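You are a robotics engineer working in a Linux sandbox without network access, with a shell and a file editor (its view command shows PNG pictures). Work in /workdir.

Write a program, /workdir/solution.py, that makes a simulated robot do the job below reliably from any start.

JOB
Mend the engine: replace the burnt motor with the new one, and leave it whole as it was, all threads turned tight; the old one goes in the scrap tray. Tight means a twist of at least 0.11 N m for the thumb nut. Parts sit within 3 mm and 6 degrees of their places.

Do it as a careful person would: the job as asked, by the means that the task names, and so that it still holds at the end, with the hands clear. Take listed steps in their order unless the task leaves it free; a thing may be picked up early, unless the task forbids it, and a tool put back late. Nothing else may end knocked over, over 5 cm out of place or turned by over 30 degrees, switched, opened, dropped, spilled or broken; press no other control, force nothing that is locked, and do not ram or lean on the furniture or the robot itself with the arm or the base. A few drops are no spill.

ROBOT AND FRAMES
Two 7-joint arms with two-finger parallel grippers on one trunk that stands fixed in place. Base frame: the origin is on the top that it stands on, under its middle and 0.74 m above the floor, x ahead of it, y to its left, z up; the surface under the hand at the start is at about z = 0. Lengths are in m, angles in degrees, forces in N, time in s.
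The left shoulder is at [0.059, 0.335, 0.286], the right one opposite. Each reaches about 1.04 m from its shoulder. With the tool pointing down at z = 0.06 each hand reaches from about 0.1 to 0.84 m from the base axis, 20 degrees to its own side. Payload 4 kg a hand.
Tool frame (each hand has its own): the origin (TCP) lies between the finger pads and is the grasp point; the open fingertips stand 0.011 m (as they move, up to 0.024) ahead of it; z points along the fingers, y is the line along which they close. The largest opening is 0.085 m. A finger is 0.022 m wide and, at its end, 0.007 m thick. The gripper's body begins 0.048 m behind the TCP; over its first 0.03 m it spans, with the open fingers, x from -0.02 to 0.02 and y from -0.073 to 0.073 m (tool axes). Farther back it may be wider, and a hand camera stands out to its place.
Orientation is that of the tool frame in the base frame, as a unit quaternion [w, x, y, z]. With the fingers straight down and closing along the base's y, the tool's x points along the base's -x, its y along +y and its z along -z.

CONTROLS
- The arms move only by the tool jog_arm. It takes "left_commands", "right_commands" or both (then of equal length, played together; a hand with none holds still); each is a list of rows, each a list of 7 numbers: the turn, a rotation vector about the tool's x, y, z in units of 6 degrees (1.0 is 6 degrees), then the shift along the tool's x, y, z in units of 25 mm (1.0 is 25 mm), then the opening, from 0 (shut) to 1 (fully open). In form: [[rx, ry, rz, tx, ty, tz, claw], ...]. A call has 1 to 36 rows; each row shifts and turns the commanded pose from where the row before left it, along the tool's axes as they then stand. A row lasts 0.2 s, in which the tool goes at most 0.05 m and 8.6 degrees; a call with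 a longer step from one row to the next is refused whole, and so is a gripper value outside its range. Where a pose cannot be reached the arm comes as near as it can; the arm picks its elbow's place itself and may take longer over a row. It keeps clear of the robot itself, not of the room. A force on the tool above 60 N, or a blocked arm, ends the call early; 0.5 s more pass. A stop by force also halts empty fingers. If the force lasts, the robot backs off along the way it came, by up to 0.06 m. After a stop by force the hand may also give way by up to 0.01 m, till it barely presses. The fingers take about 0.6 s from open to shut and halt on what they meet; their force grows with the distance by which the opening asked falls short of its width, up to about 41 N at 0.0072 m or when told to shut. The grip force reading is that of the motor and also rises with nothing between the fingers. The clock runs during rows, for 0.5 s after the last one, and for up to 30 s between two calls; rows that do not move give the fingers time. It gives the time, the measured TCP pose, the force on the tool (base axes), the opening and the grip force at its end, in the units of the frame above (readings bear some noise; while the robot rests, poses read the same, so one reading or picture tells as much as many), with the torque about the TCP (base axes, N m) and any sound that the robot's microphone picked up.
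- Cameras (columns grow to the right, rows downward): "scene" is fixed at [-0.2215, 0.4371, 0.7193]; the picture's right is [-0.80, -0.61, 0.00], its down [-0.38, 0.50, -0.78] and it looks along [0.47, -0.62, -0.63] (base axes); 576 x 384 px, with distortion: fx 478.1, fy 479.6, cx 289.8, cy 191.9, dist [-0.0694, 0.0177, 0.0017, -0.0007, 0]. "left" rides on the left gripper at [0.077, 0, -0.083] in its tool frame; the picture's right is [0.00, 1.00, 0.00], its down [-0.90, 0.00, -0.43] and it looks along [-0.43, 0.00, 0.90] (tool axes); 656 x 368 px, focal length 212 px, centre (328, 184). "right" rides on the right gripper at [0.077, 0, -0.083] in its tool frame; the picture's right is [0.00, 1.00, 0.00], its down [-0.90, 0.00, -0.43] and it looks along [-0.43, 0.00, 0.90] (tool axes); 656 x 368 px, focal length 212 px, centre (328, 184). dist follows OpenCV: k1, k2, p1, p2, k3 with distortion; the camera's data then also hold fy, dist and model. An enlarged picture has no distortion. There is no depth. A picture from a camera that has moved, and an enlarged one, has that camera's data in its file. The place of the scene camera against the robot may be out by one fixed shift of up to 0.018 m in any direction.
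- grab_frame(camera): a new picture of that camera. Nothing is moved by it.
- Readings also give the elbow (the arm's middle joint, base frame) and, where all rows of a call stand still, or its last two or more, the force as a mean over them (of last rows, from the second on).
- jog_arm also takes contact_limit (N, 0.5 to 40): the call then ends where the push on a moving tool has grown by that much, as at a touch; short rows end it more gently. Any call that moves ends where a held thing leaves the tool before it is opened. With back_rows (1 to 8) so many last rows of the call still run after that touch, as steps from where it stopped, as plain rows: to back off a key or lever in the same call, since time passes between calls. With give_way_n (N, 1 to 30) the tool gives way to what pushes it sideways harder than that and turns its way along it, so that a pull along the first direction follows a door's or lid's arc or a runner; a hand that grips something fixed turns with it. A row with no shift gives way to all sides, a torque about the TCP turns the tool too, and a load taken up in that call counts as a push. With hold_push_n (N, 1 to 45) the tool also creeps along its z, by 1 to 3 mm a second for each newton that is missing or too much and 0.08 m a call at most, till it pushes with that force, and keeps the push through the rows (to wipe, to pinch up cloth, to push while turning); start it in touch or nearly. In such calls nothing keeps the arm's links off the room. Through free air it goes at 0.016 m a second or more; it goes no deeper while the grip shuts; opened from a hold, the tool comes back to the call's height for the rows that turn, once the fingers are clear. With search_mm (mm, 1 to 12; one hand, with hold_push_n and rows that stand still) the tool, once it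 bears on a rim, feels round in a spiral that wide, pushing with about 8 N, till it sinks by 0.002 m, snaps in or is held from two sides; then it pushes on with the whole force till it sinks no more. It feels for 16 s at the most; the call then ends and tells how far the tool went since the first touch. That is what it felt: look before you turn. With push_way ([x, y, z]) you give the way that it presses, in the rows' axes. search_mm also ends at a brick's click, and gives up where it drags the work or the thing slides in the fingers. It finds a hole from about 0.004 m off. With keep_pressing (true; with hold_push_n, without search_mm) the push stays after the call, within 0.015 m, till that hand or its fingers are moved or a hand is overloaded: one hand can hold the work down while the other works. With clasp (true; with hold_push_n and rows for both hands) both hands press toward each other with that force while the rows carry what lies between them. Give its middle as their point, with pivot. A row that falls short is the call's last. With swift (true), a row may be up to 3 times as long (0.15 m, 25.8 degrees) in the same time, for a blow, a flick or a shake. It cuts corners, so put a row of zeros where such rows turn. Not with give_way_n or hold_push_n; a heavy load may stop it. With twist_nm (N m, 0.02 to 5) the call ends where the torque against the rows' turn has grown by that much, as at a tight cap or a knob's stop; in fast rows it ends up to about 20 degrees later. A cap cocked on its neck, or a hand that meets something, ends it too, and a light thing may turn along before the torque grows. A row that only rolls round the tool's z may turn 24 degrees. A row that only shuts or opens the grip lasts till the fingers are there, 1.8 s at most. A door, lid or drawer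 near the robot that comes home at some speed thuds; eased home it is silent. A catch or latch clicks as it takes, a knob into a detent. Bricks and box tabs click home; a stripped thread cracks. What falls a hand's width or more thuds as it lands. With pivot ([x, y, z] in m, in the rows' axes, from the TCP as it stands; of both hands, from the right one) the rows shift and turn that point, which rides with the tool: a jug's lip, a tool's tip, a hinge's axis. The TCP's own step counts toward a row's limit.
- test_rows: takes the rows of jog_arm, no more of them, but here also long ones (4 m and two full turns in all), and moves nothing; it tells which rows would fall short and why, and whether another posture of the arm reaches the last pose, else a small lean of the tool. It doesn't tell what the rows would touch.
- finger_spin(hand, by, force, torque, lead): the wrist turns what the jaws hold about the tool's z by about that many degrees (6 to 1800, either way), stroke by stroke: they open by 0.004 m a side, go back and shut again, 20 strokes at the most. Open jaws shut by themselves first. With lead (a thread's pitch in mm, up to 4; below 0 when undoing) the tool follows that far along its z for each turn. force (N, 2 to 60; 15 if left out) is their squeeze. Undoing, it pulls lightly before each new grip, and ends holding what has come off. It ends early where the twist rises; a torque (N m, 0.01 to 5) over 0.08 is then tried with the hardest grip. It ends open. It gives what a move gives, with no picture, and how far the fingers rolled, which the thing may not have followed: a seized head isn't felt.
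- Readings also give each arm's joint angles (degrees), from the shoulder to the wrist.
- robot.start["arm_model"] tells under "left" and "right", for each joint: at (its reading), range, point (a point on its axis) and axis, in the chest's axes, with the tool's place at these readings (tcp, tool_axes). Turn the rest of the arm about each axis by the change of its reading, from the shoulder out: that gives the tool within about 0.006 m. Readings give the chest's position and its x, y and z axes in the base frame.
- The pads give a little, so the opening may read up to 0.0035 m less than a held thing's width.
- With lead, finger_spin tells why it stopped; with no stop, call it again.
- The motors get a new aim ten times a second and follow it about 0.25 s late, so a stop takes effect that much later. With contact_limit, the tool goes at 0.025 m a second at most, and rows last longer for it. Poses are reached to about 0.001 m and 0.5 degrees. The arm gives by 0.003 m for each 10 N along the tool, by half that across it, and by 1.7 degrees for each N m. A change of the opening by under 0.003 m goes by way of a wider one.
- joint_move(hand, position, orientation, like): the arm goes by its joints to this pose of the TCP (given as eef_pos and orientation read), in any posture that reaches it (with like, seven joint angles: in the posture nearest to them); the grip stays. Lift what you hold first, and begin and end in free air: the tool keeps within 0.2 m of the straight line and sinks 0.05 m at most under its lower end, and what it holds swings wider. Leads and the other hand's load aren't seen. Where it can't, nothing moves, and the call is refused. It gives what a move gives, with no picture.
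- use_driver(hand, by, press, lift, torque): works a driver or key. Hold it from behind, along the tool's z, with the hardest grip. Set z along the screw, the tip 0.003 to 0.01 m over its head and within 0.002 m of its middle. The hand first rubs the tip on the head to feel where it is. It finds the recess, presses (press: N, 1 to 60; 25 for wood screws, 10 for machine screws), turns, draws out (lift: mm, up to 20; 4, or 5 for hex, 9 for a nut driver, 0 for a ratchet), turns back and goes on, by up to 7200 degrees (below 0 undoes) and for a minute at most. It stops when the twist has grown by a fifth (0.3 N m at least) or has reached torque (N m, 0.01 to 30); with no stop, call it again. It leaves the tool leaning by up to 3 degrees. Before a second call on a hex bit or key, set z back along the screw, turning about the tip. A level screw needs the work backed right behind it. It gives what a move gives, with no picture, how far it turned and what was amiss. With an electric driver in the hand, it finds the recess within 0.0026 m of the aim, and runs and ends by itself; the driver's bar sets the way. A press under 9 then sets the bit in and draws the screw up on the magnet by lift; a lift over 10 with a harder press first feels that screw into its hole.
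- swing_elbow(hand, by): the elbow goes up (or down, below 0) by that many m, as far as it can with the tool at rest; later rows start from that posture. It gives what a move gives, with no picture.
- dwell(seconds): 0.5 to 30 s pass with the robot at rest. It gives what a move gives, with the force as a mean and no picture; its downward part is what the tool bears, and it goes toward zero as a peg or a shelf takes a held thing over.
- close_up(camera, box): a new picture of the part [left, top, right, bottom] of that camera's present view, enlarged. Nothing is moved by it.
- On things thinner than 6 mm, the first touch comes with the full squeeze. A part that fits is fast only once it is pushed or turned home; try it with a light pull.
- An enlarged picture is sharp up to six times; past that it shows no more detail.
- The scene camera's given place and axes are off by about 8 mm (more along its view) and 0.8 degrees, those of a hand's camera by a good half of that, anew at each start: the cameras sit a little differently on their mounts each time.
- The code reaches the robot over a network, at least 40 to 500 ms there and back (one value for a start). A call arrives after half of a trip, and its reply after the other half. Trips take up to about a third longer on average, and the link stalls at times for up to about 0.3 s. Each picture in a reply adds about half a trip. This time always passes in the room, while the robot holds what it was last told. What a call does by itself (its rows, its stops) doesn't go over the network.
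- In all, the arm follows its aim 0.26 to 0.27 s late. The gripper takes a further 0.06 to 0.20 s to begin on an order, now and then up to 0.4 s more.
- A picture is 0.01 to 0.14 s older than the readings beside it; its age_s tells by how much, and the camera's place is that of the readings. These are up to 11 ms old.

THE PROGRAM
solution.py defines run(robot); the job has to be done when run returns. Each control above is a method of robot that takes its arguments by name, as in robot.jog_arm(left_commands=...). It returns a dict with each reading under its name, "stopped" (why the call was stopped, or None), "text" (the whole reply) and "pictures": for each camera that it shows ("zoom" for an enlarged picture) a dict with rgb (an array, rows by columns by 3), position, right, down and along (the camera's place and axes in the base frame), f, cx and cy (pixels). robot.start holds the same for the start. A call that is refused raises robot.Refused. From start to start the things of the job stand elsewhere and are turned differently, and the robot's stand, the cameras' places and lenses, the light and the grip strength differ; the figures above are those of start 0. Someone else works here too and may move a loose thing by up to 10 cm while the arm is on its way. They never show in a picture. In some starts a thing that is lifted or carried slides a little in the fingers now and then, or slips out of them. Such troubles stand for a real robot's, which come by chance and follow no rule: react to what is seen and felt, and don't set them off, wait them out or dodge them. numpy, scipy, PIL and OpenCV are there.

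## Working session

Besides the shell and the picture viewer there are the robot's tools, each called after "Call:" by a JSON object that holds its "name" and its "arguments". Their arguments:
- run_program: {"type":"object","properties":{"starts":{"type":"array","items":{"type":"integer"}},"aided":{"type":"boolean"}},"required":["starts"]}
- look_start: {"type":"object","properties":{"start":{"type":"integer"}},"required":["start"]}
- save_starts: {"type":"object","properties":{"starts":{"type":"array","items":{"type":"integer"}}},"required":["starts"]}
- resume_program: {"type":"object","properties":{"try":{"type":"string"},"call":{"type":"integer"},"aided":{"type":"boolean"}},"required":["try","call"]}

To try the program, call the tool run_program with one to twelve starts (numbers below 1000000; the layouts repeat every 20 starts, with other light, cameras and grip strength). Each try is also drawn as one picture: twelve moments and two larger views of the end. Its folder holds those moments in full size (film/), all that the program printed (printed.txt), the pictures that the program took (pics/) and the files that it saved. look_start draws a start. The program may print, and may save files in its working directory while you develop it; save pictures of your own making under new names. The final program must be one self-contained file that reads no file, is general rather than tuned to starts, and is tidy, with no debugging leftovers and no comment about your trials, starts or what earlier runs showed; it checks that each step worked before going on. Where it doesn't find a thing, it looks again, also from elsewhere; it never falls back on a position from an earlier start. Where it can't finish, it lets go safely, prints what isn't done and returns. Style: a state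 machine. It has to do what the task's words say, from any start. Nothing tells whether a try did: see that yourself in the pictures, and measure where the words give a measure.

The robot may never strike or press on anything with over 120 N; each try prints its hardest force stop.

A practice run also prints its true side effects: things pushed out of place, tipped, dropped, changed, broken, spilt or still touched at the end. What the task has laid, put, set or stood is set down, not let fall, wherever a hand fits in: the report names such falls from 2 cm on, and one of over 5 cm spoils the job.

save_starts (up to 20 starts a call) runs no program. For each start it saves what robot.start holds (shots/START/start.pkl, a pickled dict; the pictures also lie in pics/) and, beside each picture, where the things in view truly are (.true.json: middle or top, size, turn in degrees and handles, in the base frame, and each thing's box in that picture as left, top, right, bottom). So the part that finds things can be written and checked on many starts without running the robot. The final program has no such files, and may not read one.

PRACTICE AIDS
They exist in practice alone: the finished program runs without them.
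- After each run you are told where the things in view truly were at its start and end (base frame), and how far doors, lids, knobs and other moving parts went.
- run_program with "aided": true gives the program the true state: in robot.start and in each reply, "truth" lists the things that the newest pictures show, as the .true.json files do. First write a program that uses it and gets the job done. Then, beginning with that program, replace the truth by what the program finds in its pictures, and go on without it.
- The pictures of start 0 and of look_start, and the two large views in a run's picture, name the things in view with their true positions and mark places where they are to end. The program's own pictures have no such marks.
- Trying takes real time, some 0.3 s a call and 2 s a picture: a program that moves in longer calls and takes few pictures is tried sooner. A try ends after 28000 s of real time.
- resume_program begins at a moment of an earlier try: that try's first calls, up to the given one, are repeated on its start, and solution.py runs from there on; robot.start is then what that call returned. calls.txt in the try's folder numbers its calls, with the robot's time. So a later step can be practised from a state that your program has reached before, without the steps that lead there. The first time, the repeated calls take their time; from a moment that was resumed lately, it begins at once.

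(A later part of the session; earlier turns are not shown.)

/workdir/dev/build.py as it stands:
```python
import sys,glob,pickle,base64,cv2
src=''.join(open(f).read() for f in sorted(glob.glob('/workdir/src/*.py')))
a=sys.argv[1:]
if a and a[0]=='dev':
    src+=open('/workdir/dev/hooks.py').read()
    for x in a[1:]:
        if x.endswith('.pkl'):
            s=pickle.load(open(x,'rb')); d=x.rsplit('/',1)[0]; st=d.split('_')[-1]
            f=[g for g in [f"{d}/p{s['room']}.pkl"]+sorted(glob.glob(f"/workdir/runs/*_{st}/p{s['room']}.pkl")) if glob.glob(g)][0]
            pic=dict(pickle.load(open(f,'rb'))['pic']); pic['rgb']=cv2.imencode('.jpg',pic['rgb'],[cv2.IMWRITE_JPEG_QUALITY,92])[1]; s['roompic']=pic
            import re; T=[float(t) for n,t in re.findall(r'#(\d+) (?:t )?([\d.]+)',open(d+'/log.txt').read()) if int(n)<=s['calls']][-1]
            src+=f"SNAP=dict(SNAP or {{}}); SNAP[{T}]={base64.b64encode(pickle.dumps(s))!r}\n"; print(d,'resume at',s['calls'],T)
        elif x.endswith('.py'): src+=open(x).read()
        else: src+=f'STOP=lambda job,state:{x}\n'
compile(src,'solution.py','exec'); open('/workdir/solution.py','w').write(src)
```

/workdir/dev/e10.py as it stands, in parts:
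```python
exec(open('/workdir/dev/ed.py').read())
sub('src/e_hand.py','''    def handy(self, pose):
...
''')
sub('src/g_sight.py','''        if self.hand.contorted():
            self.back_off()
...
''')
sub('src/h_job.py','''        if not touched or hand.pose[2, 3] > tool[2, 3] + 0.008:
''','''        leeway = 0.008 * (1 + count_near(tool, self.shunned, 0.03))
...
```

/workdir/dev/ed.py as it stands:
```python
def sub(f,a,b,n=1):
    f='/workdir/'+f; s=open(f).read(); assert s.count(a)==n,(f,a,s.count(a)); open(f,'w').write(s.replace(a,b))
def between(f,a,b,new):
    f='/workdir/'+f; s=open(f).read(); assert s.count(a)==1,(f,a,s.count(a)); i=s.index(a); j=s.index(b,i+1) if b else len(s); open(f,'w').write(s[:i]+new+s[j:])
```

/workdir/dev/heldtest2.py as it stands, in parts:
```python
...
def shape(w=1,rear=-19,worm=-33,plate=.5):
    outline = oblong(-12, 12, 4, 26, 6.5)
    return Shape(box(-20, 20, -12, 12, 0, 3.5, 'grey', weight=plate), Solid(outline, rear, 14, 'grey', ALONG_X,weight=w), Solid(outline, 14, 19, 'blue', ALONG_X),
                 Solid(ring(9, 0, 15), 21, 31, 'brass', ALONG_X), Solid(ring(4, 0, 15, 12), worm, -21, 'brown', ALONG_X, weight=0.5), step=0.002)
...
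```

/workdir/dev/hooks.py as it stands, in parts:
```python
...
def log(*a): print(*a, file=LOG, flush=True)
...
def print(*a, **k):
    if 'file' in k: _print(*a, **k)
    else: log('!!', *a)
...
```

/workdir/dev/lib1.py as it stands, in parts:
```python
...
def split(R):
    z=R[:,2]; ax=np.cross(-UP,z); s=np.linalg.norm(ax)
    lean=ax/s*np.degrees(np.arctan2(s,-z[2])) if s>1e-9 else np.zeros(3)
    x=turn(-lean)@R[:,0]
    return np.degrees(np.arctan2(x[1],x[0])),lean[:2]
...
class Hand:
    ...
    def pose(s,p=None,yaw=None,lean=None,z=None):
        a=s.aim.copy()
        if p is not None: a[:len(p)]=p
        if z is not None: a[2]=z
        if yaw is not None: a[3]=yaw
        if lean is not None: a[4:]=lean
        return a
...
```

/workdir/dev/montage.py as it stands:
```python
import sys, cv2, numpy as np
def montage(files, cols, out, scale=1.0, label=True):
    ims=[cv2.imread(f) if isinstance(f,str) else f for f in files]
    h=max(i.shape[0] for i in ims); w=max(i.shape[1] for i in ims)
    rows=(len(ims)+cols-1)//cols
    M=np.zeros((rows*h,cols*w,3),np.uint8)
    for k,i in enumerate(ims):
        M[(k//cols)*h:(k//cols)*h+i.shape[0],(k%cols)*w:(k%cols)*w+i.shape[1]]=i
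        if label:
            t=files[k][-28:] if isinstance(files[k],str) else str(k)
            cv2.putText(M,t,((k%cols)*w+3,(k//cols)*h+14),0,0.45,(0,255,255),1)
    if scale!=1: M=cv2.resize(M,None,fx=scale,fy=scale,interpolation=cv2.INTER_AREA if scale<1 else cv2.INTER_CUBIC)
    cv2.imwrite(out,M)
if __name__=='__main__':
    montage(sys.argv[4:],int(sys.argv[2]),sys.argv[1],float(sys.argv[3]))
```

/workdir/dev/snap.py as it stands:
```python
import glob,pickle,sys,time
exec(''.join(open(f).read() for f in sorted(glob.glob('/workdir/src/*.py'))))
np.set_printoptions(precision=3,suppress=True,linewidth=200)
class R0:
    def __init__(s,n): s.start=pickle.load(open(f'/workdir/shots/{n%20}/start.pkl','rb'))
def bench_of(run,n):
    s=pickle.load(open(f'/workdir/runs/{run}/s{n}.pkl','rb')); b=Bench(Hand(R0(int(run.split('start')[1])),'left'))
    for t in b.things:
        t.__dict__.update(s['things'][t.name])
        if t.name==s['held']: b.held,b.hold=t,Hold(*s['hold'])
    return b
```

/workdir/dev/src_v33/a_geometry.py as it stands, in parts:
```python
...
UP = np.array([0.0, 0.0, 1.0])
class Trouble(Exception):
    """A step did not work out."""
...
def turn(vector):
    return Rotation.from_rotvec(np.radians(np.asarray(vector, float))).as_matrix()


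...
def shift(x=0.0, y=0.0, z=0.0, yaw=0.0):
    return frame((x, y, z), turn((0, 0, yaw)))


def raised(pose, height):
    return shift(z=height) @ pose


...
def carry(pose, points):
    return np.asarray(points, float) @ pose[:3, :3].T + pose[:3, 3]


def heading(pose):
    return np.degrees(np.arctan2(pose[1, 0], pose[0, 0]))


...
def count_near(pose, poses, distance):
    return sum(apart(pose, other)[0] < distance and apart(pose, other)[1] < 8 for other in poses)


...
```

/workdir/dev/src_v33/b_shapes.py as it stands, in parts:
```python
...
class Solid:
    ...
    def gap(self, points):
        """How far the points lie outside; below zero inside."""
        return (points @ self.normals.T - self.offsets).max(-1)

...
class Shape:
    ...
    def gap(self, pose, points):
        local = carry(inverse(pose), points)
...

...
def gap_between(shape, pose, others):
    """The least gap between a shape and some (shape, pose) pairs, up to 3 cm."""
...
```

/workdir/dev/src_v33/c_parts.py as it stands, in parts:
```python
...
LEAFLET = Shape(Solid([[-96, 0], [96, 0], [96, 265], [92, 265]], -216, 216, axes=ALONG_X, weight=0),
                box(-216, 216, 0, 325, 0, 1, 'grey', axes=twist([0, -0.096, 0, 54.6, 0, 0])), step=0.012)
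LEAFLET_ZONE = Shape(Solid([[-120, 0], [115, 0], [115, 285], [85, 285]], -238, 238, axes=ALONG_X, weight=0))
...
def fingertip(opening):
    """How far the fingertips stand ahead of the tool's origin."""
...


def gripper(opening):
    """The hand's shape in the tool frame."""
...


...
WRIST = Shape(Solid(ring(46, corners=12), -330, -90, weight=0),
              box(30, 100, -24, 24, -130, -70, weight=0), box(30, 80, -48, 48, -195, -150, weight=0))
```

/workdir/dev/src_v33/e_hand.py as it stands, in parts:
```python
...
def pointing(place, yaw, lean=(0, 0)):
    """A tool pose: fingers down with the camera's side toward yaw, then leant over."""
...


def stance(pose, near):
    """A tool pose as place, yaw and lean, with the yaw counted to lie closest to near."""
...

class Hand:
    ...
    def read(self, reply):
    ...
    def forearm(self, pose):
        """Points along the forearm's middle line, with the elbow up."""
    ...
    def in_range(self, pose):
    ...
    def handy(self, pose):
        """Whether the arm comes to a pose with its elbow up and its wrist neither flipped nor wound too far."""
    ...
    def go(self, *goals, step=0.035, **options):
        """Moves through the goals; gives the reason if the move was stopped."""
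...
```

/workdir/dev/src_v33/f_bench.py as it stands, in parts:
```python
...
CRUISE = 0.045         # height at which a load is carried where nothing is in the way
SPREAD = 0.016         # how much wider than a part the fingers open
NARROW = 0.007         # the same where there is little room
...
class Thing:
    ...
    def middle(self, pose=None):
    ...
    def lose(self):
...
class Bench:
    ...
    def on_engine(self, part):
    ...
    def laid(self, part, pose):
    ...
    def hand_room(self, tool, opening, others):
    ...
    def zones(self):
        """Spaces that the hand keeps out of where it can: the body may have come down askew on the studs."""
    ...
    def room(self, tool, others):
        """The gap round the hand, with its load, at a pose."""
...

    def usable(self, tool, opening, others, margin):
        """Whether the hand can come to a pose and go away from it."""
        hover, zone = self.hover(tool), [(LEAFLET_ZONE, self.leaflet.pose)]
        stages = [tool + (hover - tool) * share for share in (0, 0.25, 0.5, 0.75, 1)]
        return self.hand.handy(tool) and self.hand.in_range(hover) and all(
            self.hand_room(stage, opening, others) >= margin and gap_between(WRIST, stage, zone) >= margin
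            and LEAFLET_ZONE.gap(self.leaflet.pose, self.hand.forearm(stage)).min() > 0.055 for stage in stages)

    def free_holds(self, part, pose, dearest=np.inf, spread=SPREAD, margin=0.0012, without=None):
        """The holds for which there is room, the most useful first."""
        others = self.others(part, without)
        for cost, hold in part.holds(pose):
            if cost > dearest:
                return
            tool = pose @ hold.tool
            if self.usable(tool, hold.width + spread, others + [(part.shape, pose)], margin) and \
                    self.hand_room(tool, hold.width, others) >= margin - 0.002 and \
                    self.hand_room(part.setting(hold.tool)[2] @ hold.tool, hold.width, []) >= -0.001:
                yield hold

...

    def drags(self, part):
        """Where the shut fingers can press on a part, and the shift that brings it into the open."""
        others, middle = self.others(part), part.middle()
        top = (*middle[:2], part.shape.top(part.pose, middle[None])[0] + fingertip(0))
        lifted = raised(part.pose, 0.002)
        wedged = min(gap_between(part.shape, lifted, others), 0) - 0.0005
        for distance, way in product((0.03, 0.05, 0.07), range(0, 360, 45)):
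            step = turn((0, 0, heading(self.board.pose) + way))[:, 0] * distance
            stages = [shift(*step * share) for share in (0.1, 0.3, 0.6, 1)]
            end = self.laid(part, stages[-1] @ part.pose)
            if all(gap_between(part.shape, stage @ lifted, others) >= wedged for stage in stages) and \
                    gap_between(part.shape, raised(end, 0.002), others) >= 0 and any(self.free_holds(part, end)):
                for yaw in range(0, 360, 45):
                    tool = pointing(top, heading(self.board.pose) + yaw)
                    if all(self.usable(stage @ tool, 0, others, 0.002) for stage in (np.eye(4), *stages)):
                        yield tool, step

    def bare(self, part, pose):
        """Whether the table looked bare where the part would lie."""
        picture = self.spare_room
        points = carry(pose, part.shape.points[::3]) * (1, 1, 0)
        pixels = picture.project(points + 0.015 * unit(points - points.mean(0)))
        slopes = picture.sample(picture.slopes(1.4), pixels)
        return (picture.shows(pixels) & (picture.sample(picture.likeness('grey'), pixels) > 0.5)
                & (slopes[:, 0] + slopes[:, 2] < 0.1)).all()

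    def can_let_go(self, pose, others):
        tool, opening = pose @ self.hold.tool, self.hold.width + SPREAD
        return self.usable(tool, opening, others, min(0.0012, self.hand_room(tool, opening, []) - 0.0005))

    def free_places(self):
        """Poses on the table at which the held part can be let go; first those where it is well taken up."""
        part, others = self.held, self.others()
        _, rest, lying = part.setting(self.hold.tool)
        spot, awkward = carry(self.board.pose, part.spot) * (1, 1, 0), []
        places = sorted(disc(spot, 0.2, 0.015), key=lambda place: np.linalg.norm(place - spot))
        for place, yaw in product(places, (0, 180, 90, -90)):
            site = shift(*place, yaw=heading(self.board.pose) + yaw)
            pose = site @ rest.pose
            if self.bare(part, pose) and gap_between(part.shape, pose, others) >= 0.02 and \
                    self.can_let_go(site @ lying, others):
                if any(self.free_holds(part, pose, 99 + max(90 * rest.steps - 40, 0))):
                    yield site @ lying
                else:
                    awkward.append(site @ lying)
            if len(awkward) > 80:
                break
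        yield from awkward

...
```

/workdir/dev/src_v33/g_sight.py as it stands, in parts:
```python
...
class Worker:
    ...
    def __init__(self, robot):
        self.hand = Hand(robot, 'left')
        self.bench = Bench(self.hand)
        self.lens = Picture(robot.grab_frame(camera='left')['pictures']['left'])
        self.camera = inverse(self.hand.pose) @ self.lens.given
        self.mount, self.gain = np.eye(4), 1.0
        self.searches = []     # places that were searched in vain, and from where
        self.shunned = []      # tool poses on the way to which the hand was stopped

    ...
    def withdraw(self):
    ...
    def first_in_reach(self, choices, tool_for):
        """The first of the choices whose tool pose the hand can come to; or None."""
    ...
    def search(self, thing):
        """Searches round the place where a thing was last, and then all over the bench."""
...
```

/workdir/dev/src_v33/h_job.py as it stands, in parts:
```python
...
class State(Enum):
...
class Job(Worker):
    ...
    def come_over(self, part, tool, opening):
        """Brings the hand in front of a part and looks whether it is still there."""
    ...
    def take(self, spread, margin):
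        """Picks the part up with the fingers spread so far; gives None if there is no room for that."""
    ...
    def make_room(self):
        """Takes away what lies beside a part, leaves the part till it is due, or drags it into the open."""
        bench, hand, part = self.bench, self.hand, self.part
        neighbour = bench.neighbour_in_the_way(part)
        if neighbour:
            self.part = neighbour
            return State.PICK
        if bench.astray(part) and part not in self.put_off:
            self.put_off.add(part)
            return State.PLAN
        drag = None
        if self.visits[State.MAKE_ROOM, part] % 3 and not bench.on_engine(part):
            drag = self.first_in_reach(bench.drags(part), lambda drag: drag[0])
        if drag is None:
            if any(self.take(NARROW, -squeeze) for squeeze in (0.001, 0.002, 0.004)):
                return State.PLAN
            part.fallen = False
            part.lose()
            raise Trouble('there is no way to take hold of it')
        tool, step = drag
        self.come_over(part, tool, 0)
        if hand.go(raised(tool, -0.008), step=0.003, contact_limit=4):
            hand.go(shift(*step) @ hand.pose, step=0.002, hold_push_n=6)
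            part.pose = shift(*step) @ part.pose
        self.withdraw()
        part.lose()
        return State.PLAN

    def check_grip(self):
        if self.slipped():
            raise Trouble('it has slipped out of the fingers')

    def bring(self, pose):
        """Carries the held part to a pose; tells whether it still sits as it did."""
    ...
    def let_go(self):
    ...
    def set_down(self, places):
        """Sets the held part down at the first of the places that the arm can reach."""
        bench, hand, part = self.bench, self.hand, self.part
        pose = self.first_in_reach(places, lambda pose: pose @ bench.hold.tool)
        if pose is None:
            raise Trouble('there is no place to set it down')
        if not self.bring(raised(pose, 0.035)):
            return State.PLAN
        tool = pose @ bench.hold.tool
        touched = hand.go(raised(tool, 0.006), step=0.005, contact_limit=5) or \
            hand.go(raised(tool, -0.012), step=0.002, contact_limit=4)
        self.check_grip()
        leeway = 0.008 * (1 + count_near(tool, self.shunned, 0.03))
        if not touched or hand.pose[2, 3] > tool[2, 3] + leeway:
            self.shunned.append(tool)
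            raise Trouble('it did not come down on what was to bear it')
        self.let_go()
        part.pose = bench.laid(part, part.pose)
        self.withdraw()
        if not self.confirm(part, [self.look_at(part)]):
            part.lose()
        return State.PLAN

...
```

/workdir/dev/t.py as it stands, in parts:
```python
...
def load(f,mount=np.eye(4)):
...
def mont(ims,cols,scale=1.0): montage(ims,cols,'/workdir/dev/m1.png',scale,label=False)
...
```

```bash
cd /workdir && ls runs/034_start303/s1*.pkl | head -20; cat > dev/x3.py <<'E'
exec(open('/workdir/dev/snap.py').read())
b=bench_of('034_start303',160); h=b.hand
print(b.leaflet.pose[:3,3],heading(b.leaflet.pose))
for p in ((356.5,354.8,57.3),(357.6,353.3,23.2),(342,324,50),(325.8,294.9,75.9)):
    t=pointing(np.array(p)/1000,60.4,(45.2,-25.9))
    print(p,[round(gap_between(s,t,[(z,b.leaflet.pose)]),3) for s in (gripper(.038),WRIST) for z in (LEAFLET,LEAFLET_ZONE)], carry(t,(0,0,-.31)), LEAFLET_ZONE.gap(b.leaflet.pose,h.forearm(t)).min())
E
python3 dev/x3.py; python3 - <<'E'
exec(open('/workdir/dev/t.py').read())
import cv2
ims=[cv2.imread('/workdir/runs/034_start303/film/'+f) for f in sorted(__import__('os').listdir('/workdir/runs/034_start303/film'))[:2]]
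ims+=[load('034_start303/p%d'%n).rgb[:,:,::-1].copy() for n in (4,169)]
mont([cv2.resize(i,(656,400)) for i in ims],2)
E
```

```text
runs/034_start303/s106.pkl
runs/034_start303/s1060.pkl
runs/034_start303/s111.pkl
runs/034_start303/s1249.pkl
runs/034_start303/s1254.pkl
runs/034_start303/s126.pkl
runs/034_start303/s137.pkl
runs/034_start303/s1457.pkl
runs/034_start303/s146.pkl
runs/034_start303/s1470.pkl
runs/034_start303/s160.pkl
runs/034_start303/s1645.pkl
runs/034_start303/s169.pkl
runs/034_start303/s176.pkl
runs/034_start303/s1816.pkl
runs/034_start303/s1822.pkl
[0.425 0.048 0.   ] -90.40099903626835
(356.5, 354.8, 57.3) [np.float64(0.014), np.float64(-0.005), np.float64(0.028), np.float64(0.021)] [0.235 0.143 0.248] 0.20182684467131123
(357.6, 353.3, 23.2) [np.float64(0.004), np.float64(-0.018), np.float64(0.013), np.float64(-0.0)] [0.236 0.141 0.214] 0.18108336243075163
(342, 324, 50) [np.float64(0.001), np.float64(-0.017), 0.03, np.float64(0.028)] [0.22  0.112 0.24 ] 0.20920759962850272
(325.8, 294.9, 75.9) [np.float64(0.013), np.float64(-0.004), 0.03, 0.03] [0.204 0.083 0.266] 0.23729721507942553
```

View /workdir/dev/m1.png

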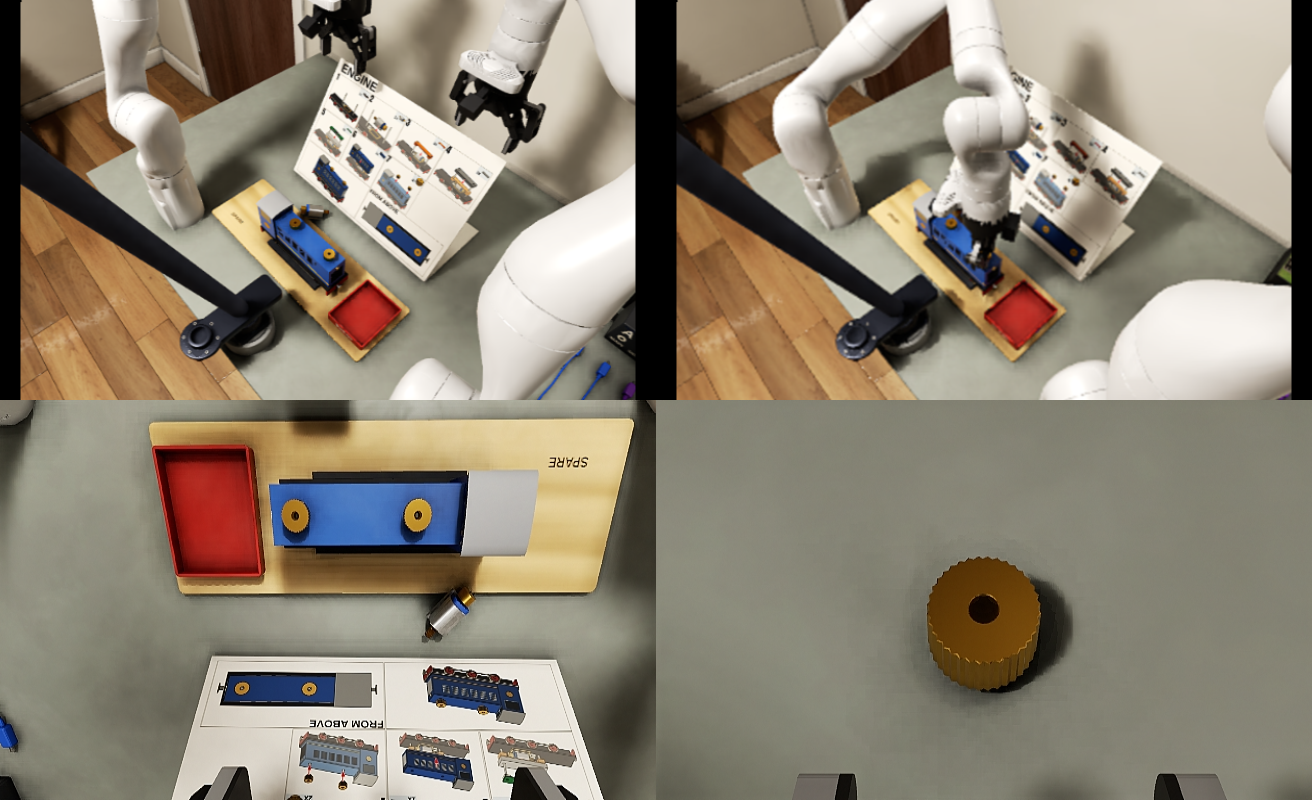

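```bash
cd /workdir && cat > dev/x3.py <<'E'
exec(open('/workdir/dev/snap.py').read())
import re
seen=set()
for f in sorted(glob.glob('/workdir/runs/0[23]*_start*/log.txt'))[::-1]:
    run=f.split('/')[-2]; lay=int(run.split('start')[1])%20
    ss=sorted(int(s.split('/s')[-1][:-4]) for s in glob.glob(f'/workdir/runs/{run}/s[0-9]*.pkl'))
    if lay in seen or not ss: continue
    txt=open(f).read().split('\n'); k=[i for i,l in enumerate(txt) if l.startswith('PICK new motor')]
    if not k: continue
    try: b=bench_of(run,ss[0])
    except Exception as e: continue
    for l in txt[k[0]:k[0]+15]:
        m=re.search(r"w(\d+) \{'contact_limit': 6\} at \[([^\]]*)\] \[([^\]]*)\]",l)
        if m:
            seen.add(lay); s=np.array(m.group(3).split(),float); t=pointing(np.array(m.group(2).split(),float)/1000,s[0],s[1:])
            print(lay,run,s.round(),t[:3,3],round(gap_between(gripper(int(m.group(1))/1000),t,[(LEAFLET,b.leaflet.pose)]),3)); break
E
python3 dev/x3.py; grep -A60 -m1 'FIT, ballast' runs/034_start306/log.txt | sed "s/ q\[[^]]*\] / /; s/  */ /g; s/(left hand).*//; s/ cpu.*//" | cut -c1-170
```

```text
17 034_start337 [-241.   -0.    0.] [ 0.179 -0.029  0.133] 0.03
14 034_start334 [-41.  13.  15.] [0.11  0.184 0.041] 0.03
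12 034_start332 [-126.    0.    0.] [ 0.298 -0.012  0.034] 0.03
1 034_start321 [ 6. -0.  0.] [0.286 0.2   0.036] 0.03
15 034_start315 [-73.  19.   6.] [0.122 0.182 0.036] 0.03
6 034_start306 [-75.  10.   3.] [0.137 0.143 0.042] 0.03
19 032_start319 [-71.  24.   8.] [0.15  0.241 0.043] 0.03
16 032_start316 [-87.   0.  -0.] [0.315 0.026 0.033] 0.03
11 032_start311 [-90.  -0.   0.] [0.282 0.129 0.033] 0.011
9 032_start309 [82. -0. -0.] [0.243 0.164 0.042] 0.03
4 032_start304 [-45.  14.  14.] [0.116 0.181 0.037] 0.03
3 032_start303 [48.  6.  8.] [0.275 0.115 0.034] 0.014
2 032_start302 [-15.   8.  29.] [0.29  0.145 0.026] 0.03
13 031_start293 [-24.  -0.  17.] [0.274 0.089 0.038] 0.03
10 031_start290 [76.  0.  0.] [0.304 0.146 0.031] 0.014
7 031_start287 [-138.  -10.   11.] [0.253 0.29  0.024] 0.03
8 031_start268 [-27.   8.  -5.] [0.087 0.115 0.031] 0.03
0 031_start260 [-203.   -1.   -1.] [0.271 0.146 0.039] 0.027
5 031_start245 [-83.  20.   3.] [0.191 0.219 0.037] 0.03
18 031_start238 [48.  4. -3.] [0.048 0.097 0.033] 0.03
!! FIT, ballast block: it has slipped out of the fingers
RECOVER ballast block #346 t 578.4
 #347 579.1 l 1r w0 at [178. -80.5 155.7] [-89.7 -0.1 -0.1] f[-0.2, 0.1, 0.0] tz0.01 o0.0 
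 #348 581.5 l 9r w0 {'contact_limit': 7} at [178.7 -79.8 200.4] [-89.7 -0.2 -0.1] f[-0.3, 0.1, 1.1] tz-0.01 o0.0 
FIND ballast block #348 t 581.5
 #351 582.7 l 2r w85 at [229.4 -77.9 240.3] [-90.1 0.2 0.2] f[0.5, 0.0, 0.0] tz0.0 o85.0 
 FIT locate ballast block pics [352] n 1014050 marks [0.71, 0.71, 0.43, 0.43] [227.1 16.7 15.1] yaw -92.2 tilt 0.1 | ERR [ 2.1 4.7 -7.9] true yaw -92.0 tilt 26
 FIT locate ballast block pics [352] n 42135 marks [0.21, 0.21, 0.2, 0.2] [187.8 -56. 111.4] yaw -90.8 tilt 29.0 | ERR [-37.2 -68. 88.4] true yaw -92.0 tilt 26
 #355 598.4 l 5r w85 at [277.6 13.8 124.7] [-90.2 0.2 -0. ] f[1.1, 0.3, -1.1] tz0.03 o85.0 
 #359 604.4 l 25r w85 at [276.8 16.8 124.3] [-269.7 -0.2 -0.1] f[0.4, 1.0, -0.4] tz0.01 o85.0 
 FIT locate ballast block pics [356, 360] n 12410 marks [0.91, 0.91, 0.85, 0.56] [225. 12.7 23. ] yaw 87.7 tilt 22.0 | ERR [-0. 0.7 -0. ] true yaw -92.0 tilt 26
MEASURE ballast block #360 t 604.4
 #363 606.9 l 4r w85 at [229.4 -79.1 194.6] [89.6 0.1 -0.2] f[0.5, -0.9, -0.4] tz0.02 o85.0 
 #367 612.6 l 24r w85 at [228.1 -78. 190. ] [-90.1 -0.1 0.2] f[-0.7, -0.3, 0.1] tz-0.02 o85.0 
 #368 613.4 l 1r w85 at [230.3 -79.2 193.3] [-89.8 -0.2 0.3] f[-0.6, -0.7, -0.3] tz0.01 o85.0 
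 FIT confirm chassis pics [364, 369] n 76 marks [0.72, 0.72, 0.72] [179.2 -48.1 61.7] yaw -89.1 tilt 0.1 | ERR [ 0.2 0.9 -0.3] true yaw -89.0 tilt 0
PICK ballast block #369 t 613.4
MAKE_ROOM ballast block #369 t 613.4
PICK ballast block #369 t 613.4
MAKE_ROOM ballast block #369 t 613.4
 #372 631.6 l 4r w0 at [226.7 13.4 134.6] [-90. 0. -0.2] f[0.3, 0.3, -0.1] tz-0.01 o0.0 
 FIT confirm ballast block pics [373] n 328 marks [0.77, 0.77, 0.6] [225.4 12.9 22.8] yaw -92.3 tilt 22.1 | ERR [ 0.4 0.9 -0.2] true yaw -92.0 tilt 26
 #374 638.0 l 30r w0 {'contact_limit': 4} at [224.1 13.3 55.7] [-90. 0.1 -0.2] f[0.1, -0.5, -0.3] tz-0.04 o0.0 stopped in row 28 
 #375 641.6 l 15r w0 {'hold_push_n': 6} at [245.6 34.1 45.5] [-90. 0.1 -0.1] f[0.9, -0.7, 0.2] tz0.05 o0.0 
 #376 645.5 l 17r w0 {'contact_limit': 7} at [245.4 33. 130.3] [-90. 0.1 -0.2] f[0.1, -0.2, 0.2] tz-0.02 o0.0 
FIND ballast block #376 t 645.5
 #379 647.1 l 4r w85 at [194.6 34.4 240.3] [-90.4 -0.2 0. ] f[0.3, 0.4, -0.2] tz0.0 o85.0 
 FIT locate ballast block pics [380] n 972740 marks [0.65, 0.61, 0.61, 0.35] [372.9 -2.5 6. ] yaw 92.9 tilt 0.1 | ERR [147.9 -14.5 -17. ] true yaw -92.0 tilt 26
 FIT locate ballast block pics [380] n 42135 marks [0.3, 0.29, 0.29, 0.28] [173.5 -48.9 82.4] yaw -88.8 tilt 8.3 | ERR [-51.5 -60.9 59.4] true yaw -92.0 tilt 26
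 #383 661.5 l 4r w85 at [180.7 12.8 125.2] [-90. 0.2 0.2] f[0.9, -0.9, -0.7] tz-0.01 o85.0 
 #387 663.1 l 3r w85 at [278. 10.9 125.1] [-89.9 0.1 0.2] f[-0.1, -0.3, 0.1] tz0.05 o85.0 
 FIT locate ballast block pics [384, 388] n 12410 marks [0.71, 0.71, 0.71, 0.4] [225.4 12.8 21.9] yaw 87.5 tilt 18.3 | ERR [ 0.4 0.8 -1.1] true yaw -92.0 tilt 26
PICK ballast block #388 t 663.1
MAKE_ROOM ballast block #388 t 663.1
 #391 674.3 l 3r w41 at [260.9 54.1 121.8] [-92.6 0.3 18. ] f[0.0, 0.3, -1.0] tz-0.01 o41.7 
 FIT confirm ballast block pics [392] n 328 marks [0.93, 0.93, 0.54] [225.6 12.4 22.1] yaw -92.5 tilt 18.3 | ERR [ 0.6 0.4 -0.9] true yaw -92.0 tilt 26
 #393 678.6 l 17r w41 {'contact_limit': 6} at [238.5 55.9 49.4] [-92.6 0.4 18.2] f[-0.5, -0.3, 1.2] tz0.0 o41.7 stopped in row 17 
!! MAKE_ROOM, ballast block: the fingers met something on the way in
RECOVER ballast block #393 t 678.6
 #394 679.3 l 1r w41 at [238.5 55.9 49.5] [-92.6 0.4 18.1] f[0.4, 0.4, -0.1] tz0.0 o41.7 
 #395 683.3 l 17r w41 {'contact_limit': 7} at [265.2 56. 130.6] [-92.5 0.6 18.3] f[0.2, 1.1, -0.3] tz0.02 o41.7 
FIND ballast block #395 t 683.3
 #398 685.0 l 4r w85 at [275.3 10.6 239.9] [-90.3 -0.1 -0.1] f[0.1, -0.6, 0.6] tz0.01 o84.7 
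 FIT locate ballast block pics [399] n 965940 marks [0.77, 0.77, 0.68, 0.46] [225.2 13.1 15.2] yaw 87.7 tilt 0.2 | ERR [ 0.2 1.1 -7.8] true yaw -92.0 tilt 26
 FIT locate ballast block pics [399] n 42135 marks [0.27, 0.24, 0.22, 0.22] [168.4 -72. 121.5] yaw -89.9 tilt 18.7 | ERR [-56.6 -84. 98.5] true yaw -92.0 tilt 26
 #402 698.3 l 4r w85 at [275. 14.4 125.9] [-89.8 0.2 0.2] f[-0.2, 0.5, 0.0] tz0.03 o84.7 
 #406 699.7 l 3r w85 at [176.2 11.6 124.2] [-90.2 -0.3 -0.3] f[0.2, 0.8, 0.3] tz-0.03 o84.7 
 FIT locate ballast block pics [403, 407] n 12410 marks [0.72, 0.71, 0.51, 0.39] [224.9 12.8 21.9] yaw -92.2 tilt 18.6 | ERR [-0.1 0.8 -1.1] true yaw -92.0 tilt 26
MEASURE ballast block #407 t 699.7
 #410 702.5 l 4r w85 at [128.1 -78.3 192.3] [-90.2 0. 0.2] f[-0.1, -0.1, 1.0] tz0.01 o84.7 
 #414 704.0 l 3r w85 at [231.6 -76.4 191. ] [-90.2 0. 0.3] f[0.1, -0.5, 0.5] tz0.0 o84.7 
 #415 704.8 l 1r w85 at [230. -80. 193.6] [-89.6 0.4 -0.2] f[0.2, 0.0, 0.5] tz0.0 o84.7 
 FIT confirm chassis pics [411, 416] n 76 marks [0.69, 0.69, 0.68] [179. -48.6 62. ] yaw -89.0 tilt 0.3 | ERR [ 0. 0.4 -0. ] true yaw -89.0 tilt 0
PICK ballast block #416 t 704.8
MAKE_ROOM ballast block #416 t 704.8
 #419 714.9 l 4r w0 at [224.1 11.4 135.2] [-90.2 -0.1 0.1] f[0.3, -0.6, 0.3] tz0.0 o0.0 
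 FIT confirm ballast block pics [420] n 328 marks [0.74, 0.74, 0.55] [225.6 13.2 21.7] yaw -91.9 tilt 18.8 | ERR [ 0.6 1.2 -1.3] true yaw -92.0 tilt 26
 #421 721.5 l 31r w0 {'contact_limit': 4} at [224. 10.2 56. ] [-90.2 -0.1 0.1] f[-0.6, 0.6, -0.5] tz-0.02 o0.0 stopped in row 29 
 #422 725.1 l 15r w0 {'hold_push_n': 6} at [245.2 32.2 45.8] [-90.1 -0.1 0.1] f[-0.8, -0.3, 1.2] tz0.02 o0.0 
 #423 729.1 l 17r w0 {'contact_limit': 7} at [245.7 32.3 130. ] [-90.1 -0.2 0. ] f[0.8, -1.0, 1.0] tz0.0 o0.0 
FIND ballast block #423 t 729.1
```

```bash
cd /workdir && for f in $(grep -l "'hold_push_n': 6" runs/*/log.txt); do echo $f; grep -B2 -A14 "'hold_push_n': 6" $f | grep "hold_push_n': 6\|FIT confirm\|FIT locate.*, [0-9]*\] n" | sed "s/ f\[.*//; s/ n [0-9]* marks \[[^]]*\]//; s/ cpu.*//" | cut -c1-140 | head -6; done; cat src/b_shapes.py | sed -n 60,167p
```

```text
runs/032_start315/log.txt
  FIT confirm ballast block pics [648] [229.3  80.7  21.2] yaw 93.3 tilt 13.1 | ERR [ 2.3  0.7 -0.8] true yaw -85.0 tilt 25
    #650 1193.2 l 15r w0 {'hold_push_n': 6} at [248.2  99.7  43.9] [-89.8   0.3   0.2]
  FIT locate ballast block pics [659, 663] [226.5  81.6  18.4] yaw -86.0 tilt 12.5 | ERR [-0.5  1.6 -3.6] true yaw -85.0 tilt 25
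  FIT confirm ballast block pics [667] [228.8  81.3  18.3] yaw 94.0 tilt 12.5 | ERR [ 1.8  1.3 -3.7] true yaw -85.0 tilt 25
    #669 1234.0 l 15r w0 {'hold_push_n': 6} at [247.8 102.9  44.1] [-90.2   0.    0.5]
  FIT locate ballast block pics [678, 682] [226.7  81.3  19.2] yaw -86.1 tilt 12.5 | ERR [-0.3  1.3 -2.8] true yaw -85.0 tilt 25
runs/034_start306/log.txt
  FIT confirm ballast block pics [373] [225.4  12.9  22.8] yaw -92.3 tilt 22.1 | ERR [ 0.4  0.9 -0.2] true yaw -92.0 tilt 26
    #375 641.6 l 15r w0 {'hold_push_n': 6} at [245.6  34.1  45.5] [-90.    0.1  -0.1]
  FIT locate ballast block pics [384, 388] [225.4  12.8  21.9] yaw 87.5 tilt 18.3 | ERR [ 0.4  0.8 -1.1] true yaw -92.0 tilt 26
  FIT confirm ballast block pics [392] [225.6  12.4  22.1] yaw -92.5 tilt 18.3 | ERR [ 0.6  0.4 -0.9] true yaw -92.0 tilt 26
  FIT confirm ballast block pics [420] [225.6  13.2  21.7] yaw -91.9 tilt 18.8 | ERR [ 0.6  1.2 -1.3] true yaw -92.0 tilt 26
    #422 725.1 l 15r w0 {'hold_push_n': 6} at [245.2  32.2  45.8] [-90.1  -0.1   0.1]
        """Rows of: point, direction, the two faces' normals, kind, weight."""
        rows = []

        def line(a, b, first, second, kind=SHARP, weight=1.0):
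            length = np.linalg.norm(b - a)
            count = max(1, round(length / step))
            for k in range(count):
                rows.append([*(a + (b - a) * (k + 0.5) / count), *unit(b - a), *first, *second,
                             kind, weight * self.weight * min(1.0, 2 * length / count / step)])

        for k, corner in enumerate(self.outline):
            following = self.outline[(k + 1) % len(self.outline)]
            for level, face in ((self.high, UP), (self.low, -UP)):
                line(np.r_[corner, level], np.r_[following, level], face, self.sides[k])
            upright = np.r_[corner, self.low], np.r_[corner, self.high], self.sides[k - 1], self.sides[k]
            line(*upright, OUTLINE if self.sides[k - 1] @ self.sides[k] > 0.7 else SHARP)
            if self.knurled:
                line(*upright, KNURL)
        for hole in self.holes:
            for a, b in zip(hole, np.roll(hole, -1, 0)):
                for level, face in ((self.high, UP), (self.low, -UP)):
                    line(np.r_[a, level], np.r_[b, level], face, face, weight=1.5)
        return self.placed(np.array(rows), 4)

    def faces(self, step):
        """Rows of: point, normal."""
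        rows = []
        least, most = self.outline.min(0), self.outline.max(0)
        grid = [np.linspace(a, b, 2 * max(2, round((b - a) / step)) + 1)[1::2]
                for a, b in zip([*least, self.low], [*most, self.high])]
        for point in ((x, y) for x in grid[0] for y in grid[1]):
            inside = (self.sides[:, :2] * (point - self.outline)).sum(1).max() < -0.0008
            if inside and not any(np.all(abs(point - h.mean(0)) < np.ptp(h, axis=0) / 2 + 0.001)
                                  for h in self.holes):
                rows += [[*point, self.high, *UP], [*point, self.low, *-UP]]
        loop = np.vstack([self.outline, self.outline[:1]])
        way = np.r_[0, np.cumsum(np.linalg.norm(np.diff(loop, axis=0), axis=1))]
        for at in np.arange(step / 2, way[-1], step):
            point = [np.interp(at, way, loop[:, k]) for k in (0, 1)]
            rows += [[*point, z, *self.sides[np.searchsorted(way, at) - 1]] for z in grid[2]]
        return self.placed(np.array(rows), 2)

    def placed(self, rows, triples):
        for k in range(0, 3 * triples, 3):
            rows[:, k:k + 3] = rows[:, k:k + 3] @ self.axes[:3, :3].T
        rows[:, :3] += self.axes[:3, 3]
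        return rows


def box(x0, x1, y0, y1, z0, z1, colour=None, radius=0.0, **more):
    return Solid(oblong(x0, x1, y0, y1, radius), z0, z1, colour, **more)


class Shape:
    """Solids that make up a thing, with points on its edges and on its coloured faces."""

    def __init__(self, *solids, step=0.003):
        self.solids = solids
        edges = [self.outer(s, s.edges(step)) for s in solids if s.weight]
        self.edges = np.vstack(edges) if edges else np.zeros((0, 14))
        faces = [(s.colour, self.outer(s, s.faces(1.6 * step))) for s in solids if s.colour]
        self.faces = np.vstack([rows for _, rows in faces]) if faces else np.zeros((0, 6))
        self.colours = np.array([colour for colour, rows in faces for _ in rows])
        self.points = np.vstack([solid.wire(0.012) for solid in solids])
        self.centre = (self.points.min(0) + self.points.max(0)) / 2
        self.radius = np.linalg.norm(self.points - self.centre, axis=1).max()

    def outer(self, solid, rows):
        """The rows whose points are not buried in another solid."""
        keep = np.ones(len(rows), bool)
        for other in self.solids:
            if other is not solid:
                keep &= other.gap(rows[:, :3]) > -0.0002
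        return rows[keep]

    def gap(self, pose, points):
        local = carry(inverse(pose), points)
        return np.min([solid.gap(local) for solid in self.solids], 0)

    def top(self, pose, places):
        """The height of the shape's upper side over each place, or zero."""
        heights = np.zeros(len(places))
        for solid in self.solids:
            normals = solid.normals @ pose[:3, :3].T
            rest = solid.offsets + normals @ pose[:3, 3] - places[:, :2] @ normals[:, :2].T
            upward = normals[:, 2] > 0.05
            height = (rest[:, upward] / normals[upward, 2]).min(1)
            inside = (height[:, None] * normals[:, 2] <= rest + 1e-6).all(1)
            heights = np.maximum(heights, height * inside)
        return heights

    def lowest(self, pose):
        return (self.points @ pose[2, :3]).min() + pose[2, 3]

    def hides(self, pose, points, eye):
        back = inverse(pose)
        local, eye = carry(back, points), carry(back, eye)
        return np.any([solid.hides(local, eye) for solid in self.solids], 0)


def gap_between(shape, pose, others):
    """The least gap between a shape and some (shape, pose) pairs, up to 3 cm."""
    points, least = carry(pose, shape.points), 0.03
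    for other, place in others:
        theirs = carry(place, other.points)
        if max((points.min(0) - theirs.max(0)).max(), (theirs.min(0) - points.max(0)).max()) < least:
            least = min(least, other.gap(place, points).min(), shape.gap(pose, theirs).min())
    return least
```

```bash
cd /workdir && cat > dev/e11.py <<'E'
exec(open('/workdir/dev/ed.py').read())
between('src/f_bench.py','    def usable(self','    def free_holds(self','''    def usable(self, tool, opening, others, margin):
        """Whether the hand can come to a pose and go away from it; the light leaflet is given more room."""
        hover, leaflet = self.hover(tool), self.leaflet.pose
        stages = [tool + (hover - tool) * share for share in (0, 0.25, 0.5, 0.75, 1)]
        return self.hand.handy(tool) and self.hand.in_range(hover) and all(
            self.hand_room(stage, opening, others) >= margin
            and gap_between(gripper(opening), stage, [(LEAFLET, leaflet)]) >= 8 * margin
            and gap_between(WRIST, stage, [(LEAFLET_ZONE, leaflet)]) >= margin
            and LEAFLET_ZONE.gap(leaflet, self.hand.forearm(stage)).min() > 0.055 for stage in stages)

''')
between('src/f_bench.py','    def drags(self','    def bare(self','''    def shoves(self, part):
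        """Where the shut fingers can get behind a part, and the shift that pushes it into the open."""
        others, lifted = self.others(part), raised(part.pose, 0.002)
        wedged = min(gap_between(part.shape, lifted, others), 0) - 0.001
        for distance, yaw in product((0.035, 0.055, 0.075), heading(self.board.pose) + np.arange(0, 360, 45)):
            way = turn((0, 0, yaw))[:, 0]
            stages = [shift(*way * distance * share) for share in (0.1, 0.3, 0.6, 1)]
            end = self.laid(part, stages[-1] @ part.pose)
            if all(gap_between(part.shape, stage @ lifted, others) >= wedged for stage in stages) and (
                    any(self.free_holds(part, end)) or any(self.free_holds(part, stages[-1] @ part.pose))):
                for tool in self.tools_behind(part, way):
                    if self.usable(tool, 0, self.others(), 0.001) and \\
                            all(self.usable(stage @ tool, 0, others, 0.001) for stage in stages):
                        yield tool, way * (distance + 0.008)

    @staticmethod
    def tools_behind(part, way):
        """Tool poses with the shut fingertips just behind a part that is to go a way."""
        line = part.middle() - np.arange(0, 0.2, 0.002)[:, None] * way
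        behind = line[np.argmax(part.shape.gap(part.pose, line) > 0.015)]
        for aside, lean, yaw in product((0, 0.006, -0.006), (0, 20, -20, 35, -35), (90, -90, 0, 180)):
            tip = behind + aside * np.cross(UP, way) + (0.011 * np.sin(np.radians(abs(lean))) - 0.003) * UP
            yield pointing(tip, np.degrees(np.arctan2(way[1], way[0])) + yaw, lean * way[:2]) @ shift(z=-fingertip(0))

''')
sub('src/f_bench.py','''        return self.usable(tool, opening, others, min(0.0012, self.hand_room(tool, opening, []) - 0.0005))
''','''        return self.hand.in_range(raised(tool, POISED)) and \\
            self.usable(tool, opening, others, min(0.0012, self.hand_room(tool, opening, []) - 0.0005))
''')
sub('src/f_bench.py','''                    self.can_let_go(site @ lying, others):
''','''                    self.can_let_go(site @ lying, others + self.zones()):
''')
sub('src/f_bench.py','''SPREAD = 0.016 ''','''POISED = 0.035         # height from which a load is set down
SPREAD = 0.016 ''')
sub('src/h_job.py','or drags it into the open','or shoves it into the open')
between('src/h_job.py','        drag = None\n','    def check_grip(self','''        shove = None
        if self.visits[State.MAKE_ROOM, part] % 3 and not bench.on_engine(part):
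            shove = self.first_in_reach(bench.shoves(part), lambda shove: shove[0])
        if shove is None:
            if any(self.take(NARROW, -squeeze) for squeeze in (0.001, 0.002, 0.004)):
                return State.PLAN
            part.fallen = False
            part.lose()
            raise Trouble('there is no way to take hold of it')
        tool, step = shove
        self.come_over(part, tool, 0)
        self.shunned.append(tool)
        self.engine_measured = False
        if not hand.go(tool, step=0.005, contact_limit=5):
            hand.go(shift(*step) @ tool, step=0.004, contact_limit=8)
            part.pose = shift(*(hand.pose - tool)[:2, 3]) @ part.pose
        self.withdraw()
        part.lose()
        return State.PLAN

''')
between('src/h_job.py','        if not self.bring(raised(pose, 0.035)):','        self.let_go()\n        part.pose = bench.laid','''        leeway = 0.008 * (1 + count_near(pose @ bench.hold.tool, self.shunned, 0.03))
        self.shunned.append(pose @ bench.hold.tool)
        if not self.bring(raised(pose, POISED)):
            return State.PLAN
        tool = pose @ bench.hold.tool
        touched = hand.go(raised(tool, 0.006), step=0.005, contact_limit=5) or \\
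            hand.go(raised(tool, -0.004 - leeway), step=0.002, contact_limit=4)
        self.check_grip()
        if not touched or hand.pose[2, 3] > tool[2, 3] + leeway:
            raise Trouble('it did not come down on what was to bear it')
        self.shunned.pop()
''')
sub('src/g_sight.py','''        self.shunned = []      # tool poses on the way to which the hand was stopped''','''        self.shunned = []      # tool poses that have been tried in vain''')
E
python3 dev/e11.py; awk 'length>120' src/*.py; sed -n 60,140p dev/fake.py; cat > dev/x3.py <<'E'
exec(open('/workdir/dev/snap.py').read())
for run,n,name in (('034_start306',369,'ballast block'),('029_start40',967,'front nut')):
    b=bench_of(run,n); p=next(t for t in b.things if t.name==name); t=time.time()
    for tool,step in islice(b.shoves(p),3): print(name,p.middle(),stance(tool,0),step,round(time.time()-t,1),flush=True)
    print('done',time.time()-t,flush=True)
E
OMP_NUM_THREADS=1 timeout 200 python3 dev/x3.py
```

```text
        if hold_push_n==6:
            p=min((b.burnt,*b.stack),key=lambda p:np.linalg.norm(p.middle()-h.pose[:3,3])); d=h.pose[:3,:3]@np.sum(rows,0)[3:6]*.025
            p.pose=b.laid(p,shift(*d)@p.pose); h.pose=shift(*d)@h.pose; return s.reply()
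        if contact_limit==4 and not s.held and s.open<0.002: h.pose=raised(h.pose,np.sum(rows,0)[5]*-.025+.008); return s.reply('contact')
        for r in rows:
            r=np.array(r); step=np.r_[r[3:6]*.025,r[:3]*6]; roll=np.allclose(step[3:5],0) and np.allclose(step[:2],0)
            assert np.linalg.norm(step[:3])<=0.05 and np.linalg.norm(step[3:])<=(24 if roll else 8.6),r
            if side=='left': s.fingers(r[6]*.085)
            s.t+=max(0.2,np.linalg.norm(step[:3])/0.025 if contact_limit else 0)
            new=h.pose@twist(step); p=s.held if side=='left' else None
            if p in b.nuts and b.on_engine(p) and p.pose[2,3]<0.1125:
                if abs(step[5])>5:
                    p.turns=max(p.turns+step[5]/360,0)
                    if p.turns>6.1 and twist_nm: p.turns=6.1; return s.reply('twist')
                    h.pose=new; h.yaw=stance(new,h.yaw)[3]; p.pose=p.pose.copy(); p.pose[2,3]=0.106+(6.1-p.turns)*PITCH; s.inh=inverse(new)@p.pose; continue
                if p.turns>0:
                    if contact_limit: return s.reply('contact')
                    p=None
            stop=None
            if p:
                q=new@s.inh
                if b.on_engine(p) and np.linalg.norm((b.home(p)-q)[:2,3])<0.003: low=p.home[2,3]+(0.0049 if p in b.nuts else 0)-q[2,3]
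                else: low=b.floor(p.middle(q)[None],p)[0]-p.shape.lowest(q)
                if low>0.0002 and new[2,3]<h.pose[2,3] and contact_limit: new=raised(new,low); stop='contact'
                p.pose=new@s.inh
                if not b.on_engine(p) and gap_between(p.shape,p.pose,b.others(p))<-0.002: s.hits.add(('load',p.name))
            h.pose=new; h.yaw=stance(new,h.yaw)[3]
            if side=='left':
                if b.hand_room(new,s.open,b.others(s.held))<-0.002: s.hits.add(('hand',JOB.part and JOB.part.name))
                if abs(h.yaw-h.bearing(new))>190 or not 0.243<np.linalg.norm(h.to_wrist(new))<0.73: s.hits.add(('range',JOB.part and JOB.part.name))
            if stop: return s.reply(stop)
        return s.reply()
MOT={0:(.271,.145,155,15),1:(.289,.201,94,90),2:(.287,.147,74,90),3:(.275,.119,138,14),4:(.114,.183,-136,0),5:(.192,.224,-173,0),6:(.138,.149,-74,0),7:(.247,.286,-49,0),8:(.092,.116,61,19),9:(.245,.168,82,0),10:(.303,.145,76,0),11:(.282,.128,90,90),12:(.297,-.012,-126,0),13:(.267,.09,154,18),14:(.103,.188,-40,0),15:(.123,.187,18,0),16:(.314,.027,-87,0),17:(.07,.022,81,90),18:(.05,.1,-132,0),19:(.147,.247,109,0)}
def best_of(shape,guesses,pictures,freedom,blur=0,keep=0,tries=0,pivot=None):
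    if shape in (ENGINE,NUT_PAIR): return [(0.8,R.b.chassis.pose)]
    G=[g for g in guesses if len(g)]
    if not G: return []
    G=np.vstack(G)[:,:3,3]; c=[t for t in R.b.things if t.shape is shape]
    t=min(c,key=lambda t:np.linalg.norm(G-t.pose[:3,3],axis=1).min())
    if shape is NUT and tilt(t.pose)<5:
        g=[g for g in guesses if len(g)][0][0]
        return [(0.8 if np.linalg.norm(G-t.pose[:3,3],axis=1).min()<0.02 else 0.1,t.pose@shift(yaw=heading(g)-heading(t.pose)))]
    vis=np.mean([p.clear(carry(t.pose,shape.points)).mean() for p in pictures])
    if vis<0.15 and VERB: print('   poor view',t.name,round(vis,2))
    return [(0.8 if np.linalg.norm(G-t.pose[:3,3],axis=1).min()<0.02 else 0.1,t.pose)]
def locate(self,thing,places,pictures,*a):
    t=next(t for t in R.b.things if t.name==thing.name); return [(0.8,t.pose)]
Worker.locate=locate
def refine(shape,pose,*a,**k): return pose
Picture.likeness=lambda s,c:np.ones((368,656),np.float32)
def sightings(self,thing,picture,centre,radius):
    t=next(t for t in R.b.things if t.name==thing.name); picture.blockers=picture.own_blockers+self.bench.others(thing)
    return [t.pose] if np.linalg.norm(t.middle()-centre)<radius and picture.clear(t.middle()[None])[0] else []
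Worker.sightings=sightings
print0=print
def print(*a,**k):
    if 'mended' not in str(a[0]): print0(*a,**k)
_step=Job.step
def step(self,state):
    t=time.time(); t0=R.t; r=_step(self,state)
    if state is not State.PLAN:
        TRACE.append(state.name[:3]+':'+(self.part.name[:3] if self.part else ''))
        if VERB or time.time()-t>4: print(f'  {state.name} {self.part and self.part.name} -> {r.name} cpu {time.time()-t:.1f} robot {R.t-t0:.0f} hand',stance(self.hand.pose,self.hand.yaw),self.bench.held and (self.bench.hold.width,self.bench.hold.ready))
    return r
Job.step=step
VERB='-v' in sys.argv
if __name__=='__main__':
  for a in sys.argv[1:]:
    if a=='-v': continue
    v=eval(a); n,m=(v,None) if isinstance(v,int) else (v[0],v[1:]); DROP=None
    if m and isinstance(m[0],str): DROP,m=m,None
    R=Fake(n,m); JOB=Job(R); TRACE=[]; t=time.time()
    try: JOB.run()
    except Exception: traceback.print_exc()
    print(a,'robot',round(R.t),'cpu',round(time.time()-t),'pics',R.pics,'hits',R.hits,[p.name for p in R.b.stack if not R.b.at_home(p)],R.b.in_tray(R.b.burnt),' '.join(x for x in TRACE if (DROP[0][:3] if DROP else 'new') in x or x[:3] in('DRO','MAK')),flush=True)
ballast block [0.225 0.013 0.023] [  0.233  -0.061   0.046 179.946   0.019  20.   ] [0.    0.043 0.   ] 11.1
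ballast block [0.225 0.013 0.023] [ 0.233 -0.061  0.046 -0.054  0.019 20.   ] [0.    0.043 0.   ] 11.2
ballast block [0.225 0.013 0.023] [ 0.233 -0.061  0.046 89.946  0.019 20.   ] [0.    0.043 0.   ] 11.2
done 11.242730379104614
front nut [0.214 0.14  0.02 ] [ 0.234  0.11   0.043 90.257 -0.157 35.   ] [-0.     0.043  0.   ] 6.4
front nut [0.214 0.14  0.02 ] [  0.234   0.11    0.043 -89.743  -0.157  35.   ] [-0.     0.043  0.   ] 6.4
front nut [0.214 0.14  0.02 ] [ 0.234  0.11   0.043 90.257 -0.157 35.   ] [-0.     0.063  0.   ] 14.2
done 14.20769739151001
```

```bash
cd /workdir; python3 dev/build.py dev "job.bench.at_home(job.bench.layers[1]) and state is State.PLAN or ROBOT.calls>560" runs/034_start306/s369.pkl; (OMP_NUM_THREADS=1 nohup python3 dev/fake.py 17 18 14 3 10 11 0 1 2 4 5 6 7 8 9 12 13 15 16 19 > dev/o1.txt 2>&1 &) 
```

```text
runs/034_start306 resume at 369 613.4
```

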